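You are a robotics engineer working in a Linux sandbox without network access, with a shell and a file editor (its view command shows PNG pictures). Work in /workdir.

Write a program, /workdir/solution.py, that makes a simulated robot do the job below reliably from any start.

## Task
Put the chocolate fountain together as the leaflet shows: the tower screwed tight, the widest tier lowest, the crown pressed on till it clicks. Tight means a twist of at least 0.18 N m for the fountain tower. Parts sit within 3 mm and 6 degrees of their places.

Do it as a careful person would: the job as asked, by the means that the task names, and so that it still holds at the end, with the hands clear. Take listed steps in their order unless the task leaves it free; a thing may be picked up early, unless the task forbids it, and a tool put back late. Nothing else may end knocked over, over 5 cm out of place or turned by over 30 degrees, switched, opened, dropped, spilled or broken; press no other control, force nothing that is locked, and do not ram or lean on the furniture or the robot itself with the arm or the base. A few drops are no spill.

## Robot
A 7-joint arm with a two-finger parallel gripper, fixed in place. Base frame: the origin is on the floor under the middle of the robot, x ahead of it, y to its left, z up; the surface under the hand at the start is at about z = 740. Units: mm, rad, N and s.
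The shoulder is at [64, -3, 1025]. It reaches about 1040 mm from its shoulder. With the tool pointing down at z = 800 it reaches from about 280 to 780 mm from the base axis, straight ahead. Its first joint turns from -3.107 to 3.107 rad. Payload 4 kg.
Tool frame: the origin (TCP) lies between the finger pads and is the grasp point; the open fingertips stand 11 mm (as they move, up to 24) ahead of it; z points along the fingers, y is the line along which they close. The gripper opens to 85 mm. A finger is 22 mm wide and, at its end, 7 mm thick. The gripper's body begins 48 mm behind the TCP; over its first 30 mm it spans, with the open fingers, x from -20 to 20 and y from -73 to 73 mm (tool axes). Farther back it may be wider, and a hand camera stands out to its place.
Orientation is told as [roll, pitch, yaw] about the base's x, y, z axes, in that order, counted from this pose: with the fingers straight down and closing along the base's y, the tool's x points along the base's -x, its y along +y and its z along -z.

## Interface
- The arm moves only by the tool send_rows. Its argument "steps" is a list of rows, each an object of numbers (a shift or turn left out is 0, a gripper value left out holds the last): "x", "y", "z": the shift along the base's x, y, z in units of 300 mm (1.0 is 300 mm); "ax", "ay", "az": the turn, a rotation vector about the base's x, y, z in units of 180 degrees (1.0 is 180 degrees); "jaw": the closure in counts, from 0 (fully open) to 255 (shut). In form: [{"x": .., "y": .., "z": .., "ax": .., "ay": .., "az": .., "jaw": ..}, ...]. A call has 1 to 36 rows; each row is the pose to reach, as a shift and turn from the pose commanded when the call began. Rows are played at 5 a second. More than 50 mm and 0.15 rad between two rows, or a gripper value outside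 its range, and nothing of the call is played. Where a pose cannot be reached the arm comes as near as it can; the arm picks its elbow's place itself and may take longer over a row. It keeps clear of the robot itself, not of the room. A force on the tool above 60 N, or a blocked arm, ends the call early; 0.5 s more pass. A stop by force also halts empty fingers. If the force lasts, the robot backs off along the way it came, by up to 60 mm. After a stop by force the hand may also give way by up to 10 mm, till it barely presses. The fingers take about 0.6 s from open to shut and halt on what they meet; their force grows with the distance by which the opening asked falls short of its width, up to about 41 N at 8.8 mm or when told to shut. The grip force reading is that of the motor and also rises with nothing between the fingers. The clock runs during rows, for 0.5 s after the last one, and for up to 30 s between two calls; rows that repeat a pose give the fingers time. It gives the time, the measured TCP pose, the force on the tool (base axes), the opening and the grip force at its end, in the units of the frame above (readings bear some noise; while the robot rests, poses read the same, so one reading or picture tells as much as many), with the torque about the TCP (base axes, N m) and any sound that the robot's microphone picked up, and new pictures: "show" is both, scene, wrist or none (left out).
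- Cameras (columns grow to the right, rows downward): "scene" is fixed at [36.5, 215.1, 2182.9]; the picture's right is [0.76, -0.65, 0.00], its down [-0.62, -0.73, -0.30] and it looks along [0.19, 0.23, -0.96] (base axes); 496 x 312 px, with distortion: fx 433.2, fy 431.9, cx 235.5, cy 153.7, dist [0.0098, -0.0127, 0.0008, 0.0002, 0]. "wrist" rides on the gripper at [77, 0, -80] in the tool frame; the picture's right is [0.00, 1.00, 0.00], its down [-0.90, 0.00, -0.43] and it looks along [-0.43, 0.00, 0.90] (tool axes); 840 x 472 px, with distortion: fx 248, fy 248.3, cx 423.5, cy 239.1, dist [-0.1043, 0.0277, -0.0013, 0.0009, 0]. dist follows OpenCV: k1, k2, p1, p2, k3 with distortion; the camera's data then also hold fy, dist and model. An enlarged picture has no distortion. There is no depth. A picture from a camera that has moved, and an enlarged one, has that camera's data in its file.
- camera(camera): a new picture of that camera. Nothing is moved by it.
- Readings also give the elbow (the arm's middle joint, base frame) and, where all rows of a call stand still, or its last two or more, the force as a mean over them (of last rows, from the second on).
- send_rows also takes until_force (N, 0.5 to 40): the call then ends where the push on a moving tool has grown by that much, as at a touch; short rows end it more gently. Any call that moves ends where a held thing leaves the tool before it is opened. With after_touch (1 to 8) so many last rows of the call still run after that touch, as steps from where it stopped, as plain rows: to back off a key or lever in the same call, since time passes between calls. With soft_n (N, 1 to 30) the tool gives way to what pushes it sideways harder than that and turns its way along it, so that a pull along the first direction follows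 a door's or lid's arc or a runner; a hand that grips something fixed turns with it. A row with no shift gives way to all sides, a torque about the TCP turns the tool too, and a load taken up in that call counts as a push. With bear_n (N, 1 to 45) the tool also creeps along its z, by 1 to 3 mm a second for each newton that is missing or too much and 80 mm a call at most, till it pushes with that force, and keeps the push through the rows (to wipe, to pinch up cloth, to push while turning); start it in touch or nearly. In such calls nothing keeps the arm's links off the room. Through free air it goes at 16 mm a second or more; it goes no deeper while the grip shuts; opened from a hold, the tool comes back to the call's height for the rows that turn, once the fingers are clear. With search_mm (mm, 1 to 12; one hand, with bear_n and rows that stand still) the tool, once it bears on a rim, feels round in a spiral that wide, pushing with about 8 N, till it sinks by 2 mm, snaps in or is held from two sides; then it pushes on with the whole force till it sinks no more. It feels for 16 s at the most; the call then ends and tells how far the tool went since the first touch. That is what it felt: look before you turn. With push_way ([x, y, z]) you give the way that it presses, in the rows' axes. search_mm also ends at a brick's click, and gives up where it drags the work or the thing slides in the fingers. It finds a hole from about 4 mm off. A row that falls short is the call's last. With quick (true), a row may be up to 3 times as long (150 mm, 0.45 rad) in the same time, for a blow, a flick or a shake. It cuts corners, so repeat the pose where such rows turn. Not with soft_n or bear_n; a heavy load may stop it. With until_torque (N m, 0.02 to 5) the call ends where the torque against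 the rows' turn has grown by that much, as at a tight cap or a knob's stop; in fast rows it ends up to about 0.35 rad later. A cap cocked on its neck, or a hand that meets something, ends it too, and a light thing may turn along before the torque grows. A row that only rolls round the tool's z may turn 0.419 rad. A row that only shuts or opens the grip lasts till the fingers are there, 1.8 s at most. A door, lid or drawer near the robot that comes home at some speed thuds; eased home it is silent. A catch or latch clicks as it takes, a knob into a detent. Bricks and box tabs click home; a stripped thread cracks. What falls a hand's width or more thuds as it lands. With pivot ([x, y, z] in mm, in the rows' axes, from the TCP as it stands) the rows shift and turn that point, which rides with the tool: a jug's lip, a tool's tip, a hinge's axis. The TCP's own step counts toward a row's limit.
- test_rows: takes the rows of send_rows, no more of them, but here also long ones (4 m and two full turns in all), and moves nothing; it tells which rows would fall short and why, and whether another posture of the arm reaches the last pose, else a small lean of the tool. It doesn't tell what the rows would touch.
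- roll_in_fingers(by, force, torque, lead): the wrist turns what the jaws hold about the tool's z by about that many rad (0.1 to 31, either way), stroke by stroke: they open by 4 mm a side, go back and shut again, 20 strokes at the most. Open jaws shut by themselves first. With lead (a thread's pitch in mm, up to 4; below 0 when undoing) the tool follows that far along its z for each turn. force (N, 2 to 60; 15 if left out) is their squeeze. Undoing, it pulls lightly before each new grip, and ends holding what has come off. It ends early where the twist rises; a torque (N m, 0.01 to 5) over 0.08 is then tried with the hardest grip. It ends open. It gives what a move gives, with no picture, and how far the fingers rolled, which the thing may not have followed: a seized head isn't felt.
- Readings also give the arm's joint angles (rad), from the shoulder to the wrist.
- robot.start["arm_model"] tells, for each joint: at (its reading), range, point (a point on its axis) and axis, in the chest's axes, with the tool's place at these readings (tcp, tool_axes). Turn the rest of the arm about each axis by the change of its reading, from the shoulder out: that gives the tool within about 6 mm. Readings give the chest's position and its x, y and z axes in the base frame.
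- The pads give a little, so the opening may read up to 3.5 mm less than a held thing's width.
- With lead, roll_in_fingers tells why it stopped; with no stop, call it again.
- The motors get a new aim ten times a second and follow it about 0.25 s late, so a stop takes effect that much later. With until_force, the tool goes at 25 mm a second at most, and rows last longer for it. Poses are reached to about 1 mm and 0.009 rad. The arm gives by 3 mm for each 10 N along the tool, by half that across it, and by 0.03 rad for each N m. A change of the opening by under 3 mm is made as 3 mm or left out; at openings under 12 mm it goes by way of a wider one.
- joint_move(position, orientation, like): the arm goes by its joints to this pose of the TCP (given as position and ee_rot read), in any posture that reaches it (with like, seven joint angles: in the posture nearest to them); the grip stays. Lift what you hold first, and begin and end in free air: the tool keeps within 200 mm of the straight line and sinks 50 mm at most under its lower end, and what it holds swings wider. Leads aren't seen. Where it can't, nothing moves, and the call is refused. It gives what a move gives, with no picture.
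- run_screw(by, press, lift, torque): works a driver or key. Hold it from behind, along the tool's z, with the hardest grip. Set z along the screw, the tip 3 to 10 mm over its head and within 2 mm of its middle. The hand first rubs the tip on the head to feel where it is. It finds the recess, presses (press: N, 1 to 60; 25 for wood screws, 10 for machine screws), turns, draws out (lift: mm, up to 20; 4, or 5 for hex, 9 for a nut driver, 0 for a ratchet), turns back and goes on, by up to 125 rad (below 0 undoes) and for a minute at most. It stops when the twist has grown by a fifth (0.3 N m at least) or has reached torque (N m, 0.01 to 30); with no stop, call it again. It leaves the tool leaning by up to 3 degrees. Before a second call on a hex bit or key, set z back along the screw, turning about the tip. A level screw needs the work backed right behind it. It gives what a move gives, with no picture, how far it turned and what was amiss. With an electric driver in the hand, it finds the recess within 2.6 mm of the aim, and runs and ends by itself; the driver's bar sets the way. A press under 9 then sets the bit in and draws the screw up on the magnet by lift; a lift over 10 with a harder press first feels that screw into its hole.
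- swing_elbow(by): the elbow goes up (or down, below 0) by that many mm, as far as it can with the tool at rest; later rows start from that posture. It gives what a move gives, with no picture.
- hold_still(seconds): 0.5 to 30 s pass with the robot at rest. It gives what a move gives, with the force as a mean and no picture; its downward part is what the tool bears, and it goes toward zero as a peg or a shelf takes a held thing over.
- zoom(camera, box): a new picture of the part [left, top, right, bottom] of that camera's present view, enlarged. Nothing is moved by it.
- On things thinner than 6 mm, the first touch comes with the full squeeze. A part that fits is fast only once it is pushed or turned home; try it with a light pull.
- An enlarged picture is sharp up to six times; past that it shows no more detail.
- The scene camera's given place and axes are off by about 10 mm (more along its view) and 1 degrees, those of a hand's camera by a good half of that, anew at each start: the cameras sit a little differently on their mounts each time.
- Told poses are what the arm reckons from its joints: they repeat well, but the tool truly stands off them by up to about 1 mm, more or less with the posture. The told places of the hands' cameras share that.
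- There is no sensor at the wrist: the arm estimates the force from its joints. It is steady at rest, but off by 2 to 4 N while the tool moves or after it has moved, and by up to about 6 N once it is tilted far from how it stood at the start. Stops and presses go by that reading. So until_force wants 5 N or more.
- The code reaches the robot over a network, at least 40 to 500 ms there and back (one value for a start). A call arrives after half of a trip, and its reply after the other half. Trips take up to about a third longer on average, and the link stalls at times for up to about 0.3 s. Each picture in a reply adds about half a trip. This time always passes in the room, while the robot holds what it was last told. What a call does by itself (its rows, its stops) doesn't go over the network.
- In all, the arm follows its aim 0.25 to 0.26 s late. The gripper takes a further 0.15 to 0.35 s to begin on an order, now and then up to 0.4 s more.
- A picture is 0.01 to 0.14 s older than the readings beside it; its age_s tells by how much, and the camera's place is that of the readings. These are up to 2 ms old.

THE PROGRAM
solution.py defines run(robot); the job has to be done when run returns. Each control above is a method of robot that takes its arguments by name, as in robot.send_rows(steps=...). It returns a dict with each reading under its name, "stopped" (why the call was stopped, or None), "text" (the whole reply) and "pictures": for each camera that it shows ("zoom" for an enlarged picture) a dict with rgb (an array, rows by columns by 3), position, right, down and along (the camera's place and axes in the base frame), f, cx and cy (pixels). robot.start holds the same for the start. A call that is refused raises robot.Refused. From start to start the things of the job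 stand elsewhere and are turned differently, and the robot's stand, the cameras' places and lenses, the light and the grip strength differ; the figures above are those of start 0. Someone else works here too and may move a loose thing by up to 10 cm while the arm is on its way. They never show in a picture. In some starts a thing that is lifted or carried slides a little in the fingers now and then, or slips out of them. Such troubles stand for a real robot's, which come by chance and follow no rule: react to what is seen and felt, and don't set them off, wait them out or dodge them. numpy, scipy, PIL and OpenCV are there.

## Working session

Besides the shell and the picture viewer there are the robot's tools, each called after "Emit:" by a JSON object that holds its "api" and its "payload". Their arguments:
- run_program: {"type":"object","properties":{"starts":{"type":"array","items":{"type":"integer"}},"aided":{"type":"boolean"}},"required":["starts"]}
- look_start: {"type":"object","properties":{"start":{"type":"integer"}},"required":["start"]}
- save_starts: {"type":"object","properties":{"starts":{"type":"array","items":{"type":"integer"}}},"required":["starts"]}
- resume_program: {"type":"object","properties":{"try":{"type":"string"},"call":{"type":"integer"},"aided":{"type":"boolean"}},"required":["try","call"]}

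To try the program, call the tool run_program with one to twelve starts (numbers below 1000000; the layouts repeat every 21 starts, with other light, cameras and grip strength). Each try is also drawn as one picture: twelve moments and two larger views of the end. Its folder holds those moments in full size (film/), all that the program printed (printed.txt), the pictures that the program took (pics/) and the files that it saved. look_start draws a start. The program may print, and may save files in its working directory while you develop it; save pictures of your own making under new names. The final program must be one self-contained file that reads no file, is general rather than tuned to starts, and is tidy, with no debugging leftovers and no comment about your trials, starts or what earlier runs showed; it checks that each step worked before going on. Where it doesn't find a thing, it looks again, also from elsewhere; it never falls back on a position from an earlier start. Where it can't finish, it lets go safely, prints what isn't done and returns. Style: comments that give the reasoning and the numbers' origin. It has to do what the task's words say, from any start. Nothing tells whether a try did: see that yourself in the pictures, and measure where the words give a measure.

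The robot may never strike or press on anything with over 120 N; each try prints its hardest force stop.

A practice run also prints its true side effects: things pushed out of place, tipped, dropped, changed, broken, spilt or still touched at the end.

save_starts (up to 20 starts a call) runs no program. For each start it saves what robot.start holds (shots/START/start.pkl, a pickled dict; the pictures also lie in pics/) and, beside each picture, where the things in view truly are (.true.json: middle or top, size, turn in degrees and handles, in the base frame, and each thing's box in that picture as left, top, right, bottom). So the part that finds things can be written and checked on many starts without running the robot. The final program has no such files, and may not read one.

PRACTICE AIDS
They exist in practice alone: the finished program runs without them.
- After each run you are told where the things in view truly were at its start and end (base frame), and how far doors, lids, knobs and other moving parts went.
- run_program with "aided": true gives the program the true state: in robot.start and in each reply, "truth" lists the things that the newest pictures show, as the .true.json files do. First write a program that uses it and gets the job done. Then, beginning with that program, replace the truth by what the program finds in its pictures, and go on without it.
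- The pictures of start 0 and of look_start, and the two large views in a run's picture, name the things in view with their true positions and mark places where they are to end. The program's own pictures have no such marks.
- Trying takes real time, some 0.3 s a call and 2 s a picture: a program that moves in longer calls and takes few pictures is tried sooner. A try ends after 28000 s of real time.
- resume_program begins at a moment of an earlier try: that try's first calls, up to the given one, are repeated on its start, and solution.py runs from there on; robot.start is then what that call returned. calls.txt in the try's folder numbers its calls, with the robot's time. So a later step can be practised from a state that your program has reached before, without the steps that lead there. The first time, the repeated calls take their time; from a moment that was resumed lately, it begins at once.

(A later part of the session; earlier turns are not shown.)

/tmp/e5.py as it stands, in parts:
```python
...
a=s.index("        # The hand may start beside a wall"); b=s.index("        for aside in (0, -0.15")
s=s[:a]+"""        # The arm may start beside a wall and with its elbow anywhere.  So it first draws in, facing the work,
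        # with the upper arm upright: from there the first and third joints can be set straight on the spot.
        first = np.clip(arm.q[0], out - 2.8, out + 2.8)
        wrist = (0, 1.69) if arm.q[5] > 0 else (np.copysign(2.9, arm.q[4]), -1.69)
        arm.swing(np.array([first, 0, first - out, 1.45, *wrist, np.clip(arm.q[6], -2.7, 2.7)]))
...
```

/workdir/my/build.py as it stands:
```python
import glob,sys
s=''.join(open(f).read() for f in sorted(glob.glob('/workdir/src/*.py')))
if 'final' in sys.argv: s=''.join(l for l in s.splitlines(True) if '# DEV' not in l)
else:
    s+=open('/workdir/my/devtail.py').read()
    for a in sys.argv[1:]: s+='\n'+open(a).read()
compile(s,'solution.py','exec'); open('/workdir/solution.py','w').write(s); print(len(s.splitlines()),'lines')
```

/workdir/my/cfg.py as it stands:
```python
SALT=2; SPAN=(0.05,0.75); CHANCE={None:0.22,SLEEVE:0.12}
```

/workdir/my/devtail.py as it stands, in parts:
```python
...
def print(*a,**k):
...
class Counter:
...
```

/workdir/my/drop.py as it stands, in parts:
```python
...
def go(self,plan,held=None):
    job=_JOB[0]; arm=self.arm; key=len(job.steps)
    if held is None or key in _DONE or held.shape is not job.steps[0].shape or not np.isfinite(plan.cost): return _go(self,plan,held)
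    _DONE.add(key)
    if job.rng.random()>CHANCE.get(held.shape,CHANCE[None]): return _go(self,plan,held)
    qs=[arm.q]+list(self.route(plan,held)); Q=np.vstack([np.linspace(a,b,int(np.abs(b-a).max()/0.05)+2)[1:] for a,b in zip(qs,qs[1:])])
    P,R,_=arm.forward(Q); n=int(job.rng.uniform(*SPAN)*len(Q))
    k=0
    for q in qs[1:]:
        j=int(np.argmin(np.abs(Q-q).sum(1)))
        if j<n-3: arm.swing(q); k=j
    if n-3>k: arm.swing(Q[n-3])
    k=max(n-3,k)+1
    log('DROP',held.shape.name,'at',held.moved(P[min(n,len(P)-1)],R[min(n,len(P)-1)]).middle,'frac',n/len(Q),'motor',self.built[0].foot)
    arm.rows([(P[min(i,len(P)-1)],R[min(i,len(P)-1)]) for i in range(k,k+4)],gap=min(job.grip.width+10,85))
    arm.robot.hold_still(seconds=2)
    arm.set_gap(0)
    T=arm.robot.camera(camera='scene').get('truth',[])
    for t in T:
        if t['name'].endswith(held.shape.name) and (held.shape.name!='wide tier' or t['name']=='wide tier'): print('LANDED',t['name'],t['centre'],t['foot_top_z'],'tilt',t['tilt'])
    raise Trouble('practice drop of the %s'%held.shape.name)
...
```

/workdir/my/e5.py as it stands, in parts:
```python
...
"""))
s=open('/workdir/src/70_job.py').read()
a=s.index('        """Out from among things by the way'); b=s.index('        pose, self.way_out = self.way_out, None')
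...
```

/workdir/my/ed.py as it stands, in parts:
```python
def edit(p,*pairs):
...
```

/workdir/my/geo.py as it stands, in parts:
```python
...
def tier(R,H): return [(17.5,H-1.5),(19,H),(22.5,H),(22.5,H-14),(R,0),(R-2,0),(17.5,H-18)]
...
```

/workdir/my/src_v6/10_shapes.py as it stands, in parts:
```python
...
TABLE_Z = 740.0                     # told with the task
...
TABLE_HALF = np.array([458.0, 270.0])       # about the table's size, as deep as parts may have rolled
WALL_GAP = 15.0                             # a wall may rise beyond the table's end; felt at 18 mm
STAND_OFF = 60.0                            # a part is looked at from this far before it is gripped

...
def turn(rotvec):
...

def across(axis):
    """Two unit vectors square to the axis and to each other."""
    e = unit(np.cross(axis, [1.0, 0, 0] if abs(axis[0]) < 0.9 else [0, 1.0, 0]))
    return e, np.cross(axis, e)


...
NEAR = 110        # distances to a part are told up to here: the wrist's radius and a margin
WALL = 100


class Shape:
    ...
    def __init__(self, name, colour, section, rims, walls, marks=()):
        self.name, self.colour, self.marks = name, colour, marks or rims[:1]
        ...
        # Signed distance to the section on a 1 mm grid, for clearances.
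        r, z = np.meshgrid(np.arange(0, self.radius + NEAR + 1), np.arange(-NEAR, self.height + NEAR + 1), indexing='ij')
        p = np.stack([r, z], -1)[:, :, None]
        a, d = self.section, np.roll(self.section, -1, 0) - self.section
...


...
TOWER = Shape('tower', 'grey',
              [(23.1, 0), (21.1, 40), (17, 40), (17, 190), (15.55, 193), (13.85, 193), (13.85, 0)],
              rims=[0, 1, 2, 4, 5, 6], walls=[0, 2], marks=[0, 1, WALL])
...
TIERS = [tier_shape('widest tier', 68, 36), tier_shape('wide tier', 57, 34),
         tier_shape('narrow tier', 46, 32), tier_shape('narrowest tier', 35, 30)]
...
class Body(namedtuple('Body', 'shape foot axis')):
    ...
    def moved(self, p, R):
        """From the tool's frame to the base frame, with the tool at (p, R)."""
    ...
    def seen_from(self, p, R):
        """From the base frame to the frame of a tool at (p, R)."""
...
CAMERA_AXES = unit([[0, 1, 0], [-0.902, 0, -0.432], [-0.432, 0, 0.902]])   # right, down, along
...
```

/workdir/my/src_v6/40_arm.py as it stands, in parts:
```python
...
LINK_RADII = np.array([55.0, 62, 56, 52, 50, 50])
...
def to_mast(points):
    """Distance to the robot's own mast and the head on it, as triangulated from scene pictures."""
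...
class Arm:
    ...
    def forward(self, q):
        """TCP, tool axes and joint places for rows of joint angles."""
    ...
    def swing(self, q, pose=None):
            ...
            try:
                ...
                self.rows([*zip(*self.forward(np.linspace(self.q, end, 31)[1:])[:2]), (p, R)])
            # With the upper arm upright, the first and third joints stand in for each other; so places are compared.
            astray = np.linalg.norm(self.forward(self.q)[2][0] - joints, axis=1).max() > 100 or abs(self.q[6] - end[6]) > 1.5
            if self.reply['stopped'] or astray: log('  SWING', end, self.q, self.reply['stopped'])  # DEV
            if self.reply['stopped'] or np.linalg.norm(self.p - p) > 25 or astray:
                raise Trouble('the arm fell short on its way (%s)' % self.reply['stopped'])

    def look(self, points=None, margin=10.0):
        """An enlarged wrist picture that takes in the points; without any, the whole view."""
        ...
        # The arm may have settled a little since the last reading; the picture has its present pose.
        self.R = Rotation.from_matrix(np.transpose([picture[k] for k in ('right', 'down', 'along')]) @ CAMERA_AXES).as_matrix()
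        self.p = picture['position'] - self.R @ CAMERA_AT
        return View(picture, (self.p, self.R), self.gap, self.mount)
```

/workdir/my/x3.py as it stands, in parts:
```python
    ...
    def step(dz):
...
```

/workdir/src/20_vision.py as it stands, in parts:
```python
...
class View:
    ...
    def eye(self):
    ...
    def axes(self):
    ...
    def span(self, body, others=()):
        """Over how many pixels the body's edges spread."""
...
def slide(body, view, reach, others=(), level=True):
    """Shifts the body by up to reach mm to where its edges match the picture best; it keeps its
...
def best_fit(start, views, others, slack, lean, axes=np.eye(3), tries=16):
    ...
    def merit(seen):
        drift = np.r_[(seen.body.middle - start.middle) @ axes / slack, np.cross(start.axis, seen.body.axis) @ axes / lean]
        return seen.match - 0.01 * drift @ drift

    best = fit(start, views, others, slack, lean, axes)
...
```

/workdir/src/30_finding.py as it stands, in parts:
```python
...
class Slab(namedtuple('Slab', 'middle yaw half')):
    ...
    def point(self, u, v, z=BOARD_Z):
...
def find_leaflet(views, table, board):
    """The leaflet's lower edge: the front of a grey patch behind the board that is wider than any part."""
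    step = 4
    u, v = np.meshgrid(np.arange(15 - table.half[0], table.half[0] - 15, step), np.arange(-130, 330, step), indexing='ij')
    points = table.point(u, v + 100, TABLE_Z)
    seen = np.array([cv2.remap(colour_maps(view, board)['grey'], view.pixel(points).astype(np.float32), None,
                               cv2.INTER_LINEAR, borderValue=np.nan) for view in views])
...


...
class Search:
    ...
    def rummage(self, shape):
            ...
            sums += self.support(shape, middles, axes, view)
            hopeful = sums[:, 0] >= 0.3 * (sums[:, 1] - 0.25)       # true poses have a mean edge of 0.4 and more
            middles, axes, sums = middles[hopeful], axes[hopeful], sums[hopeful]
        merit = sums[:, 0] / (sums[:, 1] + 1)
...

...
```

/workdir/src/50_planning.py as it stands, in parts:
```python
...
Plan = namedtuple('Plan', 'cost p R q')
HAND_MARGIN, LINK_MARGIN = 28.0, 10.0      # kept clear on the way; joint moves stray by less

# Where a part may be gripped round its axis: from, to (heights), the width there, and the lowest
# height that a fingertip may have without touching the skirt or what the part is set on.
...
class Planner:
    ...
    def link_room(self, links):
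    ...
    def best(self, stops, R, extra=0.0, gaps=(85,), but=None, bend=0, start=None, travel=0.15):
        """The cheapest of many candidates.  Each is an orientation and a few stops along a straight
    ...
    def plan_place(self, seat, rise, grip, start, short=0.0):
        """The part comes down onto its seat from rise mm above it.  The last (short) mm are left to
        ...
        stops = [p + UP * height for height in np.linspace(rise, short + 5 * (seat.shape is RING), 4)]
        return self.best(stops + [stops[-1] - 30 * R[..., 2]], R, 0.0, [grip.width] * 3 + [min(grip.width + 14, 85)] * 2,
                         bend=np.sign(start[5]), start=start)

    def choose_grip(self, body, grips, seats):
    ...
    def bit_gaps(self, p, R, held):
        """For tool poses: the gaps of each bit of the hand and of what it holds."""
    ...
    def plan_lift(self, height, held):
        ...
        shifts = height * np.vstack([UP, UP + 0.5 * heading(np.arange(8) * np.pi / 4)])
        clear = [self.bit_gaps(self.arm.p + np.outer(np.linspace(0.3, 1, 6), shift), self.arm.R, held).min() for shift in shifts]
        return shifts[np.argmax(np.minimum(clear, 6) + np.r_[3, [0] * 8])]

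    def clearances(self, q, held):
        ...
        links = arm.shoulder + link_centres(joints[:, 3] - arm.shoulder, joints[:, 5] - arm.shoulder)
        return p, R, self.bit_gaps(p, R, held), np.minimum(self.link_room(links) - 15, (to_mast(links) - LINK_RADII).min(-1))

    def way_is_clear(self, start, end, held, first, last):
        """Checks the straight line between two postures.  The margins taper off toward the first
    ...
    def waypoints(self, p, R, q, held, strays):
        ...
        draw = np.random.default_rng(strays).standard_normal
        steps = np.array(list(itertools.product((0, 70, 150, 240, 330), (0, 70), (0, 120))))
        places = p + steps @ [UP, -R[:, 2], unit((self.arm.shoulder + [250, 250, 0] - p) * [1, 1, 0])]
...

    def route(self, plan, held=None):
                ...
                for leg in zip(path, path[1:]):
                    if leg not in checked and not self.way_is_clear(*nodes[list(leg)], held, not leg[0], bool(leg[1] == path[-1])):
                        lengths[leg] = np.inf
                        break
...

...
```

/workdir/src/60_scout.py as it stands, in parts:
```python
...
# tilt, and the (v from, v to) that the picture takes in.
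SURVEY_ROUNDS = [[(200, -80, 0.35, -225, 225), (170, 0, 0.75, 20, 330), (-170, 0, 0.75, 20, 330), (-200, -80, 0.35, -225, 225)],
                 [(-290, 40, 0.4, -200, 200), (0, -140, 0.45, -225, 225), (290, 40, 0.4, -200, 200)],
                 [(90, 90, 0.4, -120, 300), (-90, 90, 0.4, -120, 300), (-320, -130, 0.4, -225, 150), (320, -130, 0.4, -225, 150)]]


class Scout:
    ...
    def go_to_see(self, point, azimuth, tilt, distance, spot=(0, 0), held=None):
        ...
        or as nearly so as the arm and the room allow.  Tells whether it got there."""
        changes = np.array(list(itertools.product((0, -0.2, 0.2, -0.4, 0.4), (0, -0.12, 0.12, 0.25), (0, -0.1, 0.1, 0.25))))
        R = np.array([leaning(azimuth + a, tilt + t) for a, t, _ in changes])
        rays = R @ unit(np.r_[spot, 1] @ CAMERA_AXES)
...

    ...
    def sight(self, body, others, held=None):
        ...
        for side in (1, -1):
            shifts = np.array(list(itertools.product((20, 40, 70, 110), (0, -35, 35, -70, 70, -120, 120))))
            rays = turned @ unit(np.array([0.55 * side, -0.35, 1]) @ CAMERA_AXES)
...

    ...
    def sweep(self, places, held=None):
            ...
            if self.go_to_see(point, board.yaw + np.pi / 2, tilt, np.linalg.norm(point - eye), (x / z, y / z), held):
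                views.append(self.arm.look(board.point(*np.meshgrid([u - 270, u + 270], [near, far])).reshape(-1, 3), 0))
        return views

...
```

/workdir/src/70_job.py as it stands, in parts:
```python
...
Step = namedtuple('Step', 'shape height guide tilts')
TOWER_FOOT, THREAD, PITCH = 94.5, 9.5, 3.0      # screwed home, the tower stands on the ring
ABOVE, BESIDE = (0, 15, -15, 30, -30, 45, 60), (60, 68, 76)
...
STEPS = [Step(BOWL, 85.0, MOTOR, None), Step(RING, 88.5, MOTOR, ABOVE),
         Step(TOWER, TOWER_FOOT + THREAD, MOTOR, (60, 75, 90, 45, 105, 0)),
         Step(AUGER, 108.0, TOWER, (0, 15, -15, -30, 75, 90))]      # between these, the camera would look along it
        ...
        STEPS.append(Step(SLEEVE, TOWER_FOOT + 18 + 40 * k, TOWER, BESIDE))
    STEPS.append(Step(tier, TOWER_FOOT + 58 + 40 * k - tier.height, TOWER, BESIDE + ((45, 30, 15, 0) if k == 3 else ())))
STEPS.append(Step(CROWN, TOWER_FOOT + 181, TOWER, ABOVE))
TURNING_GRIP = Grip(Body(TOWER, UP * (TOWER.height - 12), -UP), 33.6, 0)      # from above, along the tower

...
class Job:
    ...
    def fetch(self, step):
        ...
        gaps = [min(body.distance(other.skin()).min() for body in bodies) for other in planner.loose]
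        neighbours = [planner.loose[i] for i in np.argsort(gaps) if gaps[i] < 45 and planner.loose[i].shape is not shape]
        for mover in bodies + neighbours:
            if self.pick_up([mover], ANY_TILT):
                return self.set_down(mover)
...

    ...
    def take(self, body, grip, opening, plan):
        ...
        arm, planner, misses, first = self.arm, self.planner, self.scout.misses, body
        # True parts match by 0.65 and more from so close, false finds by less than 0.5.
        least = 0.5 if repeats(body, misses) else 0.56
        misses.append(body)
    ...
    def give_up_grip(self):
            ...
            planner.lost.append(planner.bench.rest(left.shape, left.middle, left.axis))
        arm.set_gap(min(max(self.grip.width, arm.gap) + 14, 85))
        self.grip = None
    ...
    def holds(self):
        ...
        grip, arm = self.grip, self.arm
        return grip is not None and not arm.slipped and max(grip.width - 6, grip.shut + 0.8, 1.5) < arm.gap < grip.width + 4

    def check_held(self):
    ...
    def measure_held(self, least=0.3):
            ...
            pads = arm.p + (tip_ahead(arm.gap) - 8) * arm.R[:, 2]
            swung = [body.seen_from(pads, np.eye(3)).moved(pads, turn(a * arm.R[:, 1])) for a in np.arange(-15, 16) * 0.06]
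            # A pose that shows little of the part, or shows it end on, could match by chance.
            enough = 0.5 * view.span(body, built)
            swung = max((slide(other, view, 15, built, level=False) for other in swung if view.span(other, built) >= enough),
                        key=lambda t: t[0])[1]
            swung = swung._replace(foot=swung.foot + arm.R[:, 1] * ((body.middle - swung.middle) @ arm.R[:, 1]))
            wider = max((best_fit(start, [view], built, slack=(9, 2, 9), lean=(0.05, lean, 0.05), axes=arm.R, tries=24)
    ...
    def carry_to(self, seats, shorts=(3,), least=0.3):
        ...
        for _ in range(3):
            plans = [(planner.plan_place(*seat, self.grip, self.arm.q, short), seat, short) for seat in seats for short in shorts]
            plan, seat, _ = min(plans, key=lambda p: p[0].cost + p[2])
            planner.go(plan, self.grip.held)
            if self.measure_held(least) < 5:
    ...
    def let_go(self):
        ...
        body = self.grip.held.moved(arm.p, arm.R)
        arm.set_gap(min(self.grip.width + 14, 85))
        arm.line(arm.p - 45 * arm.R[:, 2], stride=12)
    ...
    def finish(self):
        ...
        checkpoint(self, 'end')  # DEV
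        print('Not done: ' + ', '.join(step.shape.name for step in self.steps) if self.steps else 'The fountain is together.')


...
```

```bash
cd /workdir && cat > my/e1.py <<'EOF'
from ed import edit
edit('/workdir/src/10_shapes.py',
("""WALL_GAP = 15.0                             # a wall may rise beyond the table's end; felt at 18 mm
""","""WALL_GAP = 15.0                             # a wall may rise this close beyond the table's end
"""),
("""        r, z = np.meshgrid(np.arange(0, self.radius + NEAR + 1), np.arange(-NEAR, self.height + NEAR + 1), indexing='ij')
""","""        z, r = np.meshgrid(np.arange(-NEAR, self.height + NEAR + 1), np.arange(self.radius + NEAR + 1))
"""),
("""WALL = 100
""","""WALL = 100        # a wall's edge label is this plus its number, which sets it apart from a rim's
"""))
edit('/workdir/src/20_vision.py',
("""        drift = np.r_[(seen.body.middle - start.middle) @ axes / slack, np.cross(start.axis, seen.body.axis) @ axes / lean]
""","""        drift = np.r_[(seen.body.middle - start.middle) @ axes / slack,
                      np.cross(start.axis, seen.body.axis) @ axes / lean]
"""))
edit('/workdir/src/30_finding.py',
("""    step = 4
    u, v = np.meshgrid(np.arange(15 - table.half[0], table.half[0] - 15, step), np.arange(-130, 330, step), indexing='ij')
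    points = table.point(u, v + 100, TABLE_Z)
""","""    v, u = np.meshgrid(np.arange(-30, 430, 4), np.arange(15 - table.half[0], table.half[0] - 15, 4))
    points = table.point(u, v, TABLE_Z)
"""),
("""       # true poses have a mean edge of 0.4 and more
""","""       # a real outline has a mean edge of about 0.4
"""))
edit('/workdir/src/40_arm.py',
("""            # With the upper arm upright, the first and third joints stand in for each other; so places are compared.
            astray = np.linalg.norm(self.forward(self.q)[2][0] - joints, axis=1).max() > 100 or abs(self.q[6] - end[6]) > 1.5
""","""            # With the upper arm upright, the first and third joints stand in for each other; so places are compared.
            astray = (np.linalg.norm(self.forward(self.q)[2][0] - joints, axis=1).max() > 100
                      or abs(self.q[6] - end[6]) > 1.5)
"""),
("""        self.R = Rotation.from_matrix(np.transpose([picture[k] for k in ('right', 'down', 'along')]) @ CAMERA_AXES).as_matrix()
""","""        axes = np.array([picture[k] for k in ('right', 'down', 'along')])
        self.R = Rotation.from_matrix(axes.T @ CAMERA_AXES).as_matrix()
"""))
edit('/workdir/src/50_planning.py',
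("""        return self.best(stops + [stops[-1] - 30 * R[..., 2]], R, 0.0, [grip.width] * 3 + [min(grip.width + 14, 85)] * 2,
                         bend=np.sign(start[5]), start=start)
""","""        gaps = [grip.width] * 3 + [min(grip.width + RELEASE, 85)] * 2
        return self.best(stops + [stops[-1] - 30 * R[..., 2]], R, 0.0, gaps, bend=np.sign(start[5]), start=start)
"""),
("""HAND_MARGIN, LINK_MARGIN = 28.0, 10.0      # kept clear on the way; joint moves stray by less
""","""HAND_MARGIN, LINK_MARGIN = 28.0, 10.0      # kept clear on the way; joint moves stray by less
RELEASE = 14.0                             # the fingers open by this much to let go, and so stay clear of neighbours
"""),
("""        clear = [self.bit_gaps(self.arm.p + np.outer(np.linspace(0.3, 1, 6), shift), self.arm.R, held).min() for shift in shifts]
""","""        clear = [self.bit_gaps(self.arm.p + np.linspace(0.3 * shift, shift, 6), self.arm.R, held).min()
                 for shift in shifts]
"""),
("""        return p, R, self.bit_gaps(p, R, held), np.minimum(self.link_room(links) - 15, (to_mast(links) - LINK_RADII).min(-1))
""","""        room = np.minimum(self.link_room(links) - 15, (to_mast(links) - LINK_RADII).min(-1))
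        return p, R, self.bit_gaps(p, R, held), room
"""),
("""                    if leg not in checked and not self.way_is_clear(*nodes[list(leg)], held, not leg[0], bool(leg[1] == path[-1])):
""","""                    first, last = not leg[0], bool(leg[1] == path[-1])
                    if leg not in checked and not self.way_is_clear(*nodes[list(leg)], held, first, last):
"""))
edit('/workdir/src/60_scout.py',
("""SURVEY_ROUNDS = [[(200, -80, 0.35, -225, 225), (170, 0, 0.75, 20, 330), (-170, 0, 0.75, 20, 330), (-200, -80, 0.35, -225, 225)],
                 [(-290, 40, 0.4, -200, 200), (0, -140, 0.45, -225, 225), (290, 40, 0.4, -200, 200)],
                 [(90, 90, 0.4, -120, 300), (-90, 90, 0.4, -120, 300), (-320, -130, 0.4, -225, 150), (320, -130, 0.4, -225, 150)]]
""","""SURVEY_ROUNDS = [
    [(200, -80, 0.35, -225, 225), (170, 0, 0.75, 20, 330), (-170, 0, 0.75, 20, 330), (-200, -80, 0.35, -225, 225)],
    [(-290, 40, 0.4, -200, 200), (0, -140, 0.45, -225, 225), (290, 40, 0.4, -200, 200)],
    [(90, 90, 0.4, -120, 300), (-90, 90, 0.4, -120, 300), (-320, -130, 0.4, -225, 150), (320, -130, 0.4, -225, 150)]]
"""),
("""        changes = np.array(list(itertools.product((0, -0.2, 0.2, -0.4, 0.4), (0, -0.12, 0.12, 0.25), (0, -0.1, 0.1, 0.25))))
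""","""        changes = combinations((0, -0.2, 0.2, -0.4, 0.4), (0, -0.12, 0.12, 0.25), (0, -0.1, 0.1, 0.25))
"""),
("np.array(list(itertools.product((20, 40, 70, 110), (0, -35, 35, -70, 70, -120, 120))))","combinations((20, 40, 70, 110), (0, -35, 35, -70, 70, -120, 120))"),
("""                views.append(self.arm.look(board.point(*np.meshgrid([u - 270, u + 270], [near, far])).reshape(-1, 3), 0))
""","""                views.append(self.arm.look(board.point(*combinations((u - 270, u + 270), (near, far)).T), 0))
"""))
edit('/workdir/src/50_planning.py',
("np.array(list(itertools.product((0, 70, 150, 240, 330), (0, 70), (0, 120))))","combinations((0, 70, 150, 240, 330), (0, 70), (0, 120))"))
edit('/workdir/src/10_shapes.py',
("""def across(axis):""","""def combinations(*choices):
    \"\"\"A row for each way to take one value from each of the choices.\"\"\"
    return np.array(list(itertools.product(*choices)))


def across(axis):"""))
edit('/workdir/src/70_job.py',
("""    STEPS.append(Step(tier, TOWER_FOOT + 58 + 40 * k - tier.height, TOWER, BESIDE + ((45, 30, 15, 0) if k == 3 else ())))
""","""    STEPS.append(Step(tier, TOWER_FOOT + 58 + 40 * k - tier.height, TOWER,
                      BESIDE + (45, 30, 15, 0) if tier is TIERS[-1] else BESIDE))
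"""),
("""        neighbours = [planner.loose[i] for i in np.argsort(gaps) if gaps[i] < 45 and planner.loose[i].shape is not shape]
        for mover in bodies + neighbours:
""","""        neighbours = [planner.loose[i] for i in np.argsort(gaps) if gaps[i] < 45]
        for mover in bodies + [body for body in neighbours if body.shape is not shape]:
"""),
("""        # True parts match by 0.65 and more from so close, false finds by less than 0.5.
""","""        # From so close, a part that is really there matches by over 0.6, and a chance find by under 0.5.
"""),
("""        return grip is not None and not arm.slipped and max(grip.width - 6, grip.shut + 0.8, 1.5) < arm.gap < grip.width + 4
""","""        return (grip is not None and not arm.slipped
                and max(grip.width - 6, grip.shut + 0.8, 1.5) < arm.gap < grip.width + 4)
"""),
("""            swung = [body.seen_from(pads, np.eye(3)).moved(pads, turn(a * arm.R[:, 1])) for a in np.arange(-15, 16) * 0.06]
            # A pose that shows little of the part, or shows it end on, could match by chance.
            enough = 0.5 * view.span(body, built)
            swung = max((slide(other, view, 15, built, level=False) for other in swung if view.span(other, built) >= enough),
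                        key=lambda t: t[0])[1]
""","""            swings = [body.seen_from(pads, np.eye(3)).moved(pads, turn(0.06 * k * arm.R[:, 1])) for k in range(-15, 16)]
            # A pose that shows little of the part, or shows it end on, could match by chance.
            enough = 0.5 * view.span(body, built)
            swings = [other for other in swings if view.span(other, built) >= enough]
            swung = max((slide(other, view, 15, built, level=False) for other in swings), key=lambda t: t[0])[1]
"""),
("""            plans = [(planner.plan_place(*seat, self.grip, self.arm.q, short), seat, short) for seat in seats for short in shorts]
""","""            plans = [(planner.plan_place(*seat, self.grip, self.arm.q, short), seat, short)
                     for seat in seats for short in shorts]
"""),
("min(max(self.grip.width, arm.gap) + 14, 85)","min(max(self.grip.width, arm.gap) + RELEASE, 85)"),
("min(self.grip.width + 14, 85)","min(self.grip.width + RELEASE, 85)"),
("""        print('Not done: ' + ', '.join(step.shape.name for step in self.steps) if self.steps else 'The fountain is together.')
""","""        left = ', '.join(step.shape.name for step in self.steps)
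        print('Not done: ' + left if left else 'The fountain is together.')
"""))
EOF
cd my && python3 e1.py && cd .. && python3 my/build.py final && grep -n '.\{121,\}' solution.py; cat > my/lint.py <<'EOF'
import ast,re,collections
s=open('/workdir/solution.py').read(); t=ast.parse(s)
names=collections.Counter(re.findall(r'[A-Za-z_]\w*',re.sub(r'#.*','',s)))
for n in ast.walk(t):
    if isinstance(n,(ast.FunctionDef,ast.ClassDef)) and names[n.name]<2: print('unused def',n.name)
    if isinstance(n,ast.FunctionDef):
        st={x.id for x in ast.walk(n) if isinstance(x,ast.Name) and isinstance(x.ctx,ast.Store)}|{a.arg for a in n.args.args}
        ld={x.id for x in ast.walk(n) if isinstance(x,ast.Name) and isinstance(x.ctx,ast.Load)}
        if st-ld-{'_','self'}: print(n.name,'unused',st-ld-{'_','self'})
for n in t.body:
    if isinstance(n,ast.Assign):
        for x in ast.walk(n.targets[0]):
            if isinstance(x,ast.Name) and names[x.id]<2: print('unused',x.id)
import builtins
defined={x.id for x in ast.walk(t) if isinstance(x,ast.Name) and isinstance(x.ctx,ast.Store)}|{n.name for n in ast.walk(t) if isinstance(n,(ast.FunctionDef,ast.ClassDef))}|{a.arg for n in ast.walk(t) if isinstance(n,ast.arguments) for a in n.args+[n.vararg,n.kwarg] if a}|{a.asname or a.name for n in ast.walk(t) if isinstance(n,(ast.Import,ast.ImportFrom)) for a in n.names}|set(dir(builtins))|{n.name for n in ast.walk(t) if isinstance(n,ast.ExceptHandler)}
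print('undefined',{x.id for x in ast.walk(t) if isinstance(x,ast.Name)}-defined)
EOF
python3 my/lint.py
```

```text
2017 lines
undefined set()
```

```bash
cd /workdir && cp -r src my/src_v7 && sed -i 's#/0.05)+2)#/0.024)+2)#' my/drop.py && echo "SALT=3; SPAN=(0.08,0.5); CHANCE={None:0.3,SLEEVE:0.2}" > my/cfg.py && python3 my/build.py my/cfg.py my/drop.py
```

```text
2158 lines
```

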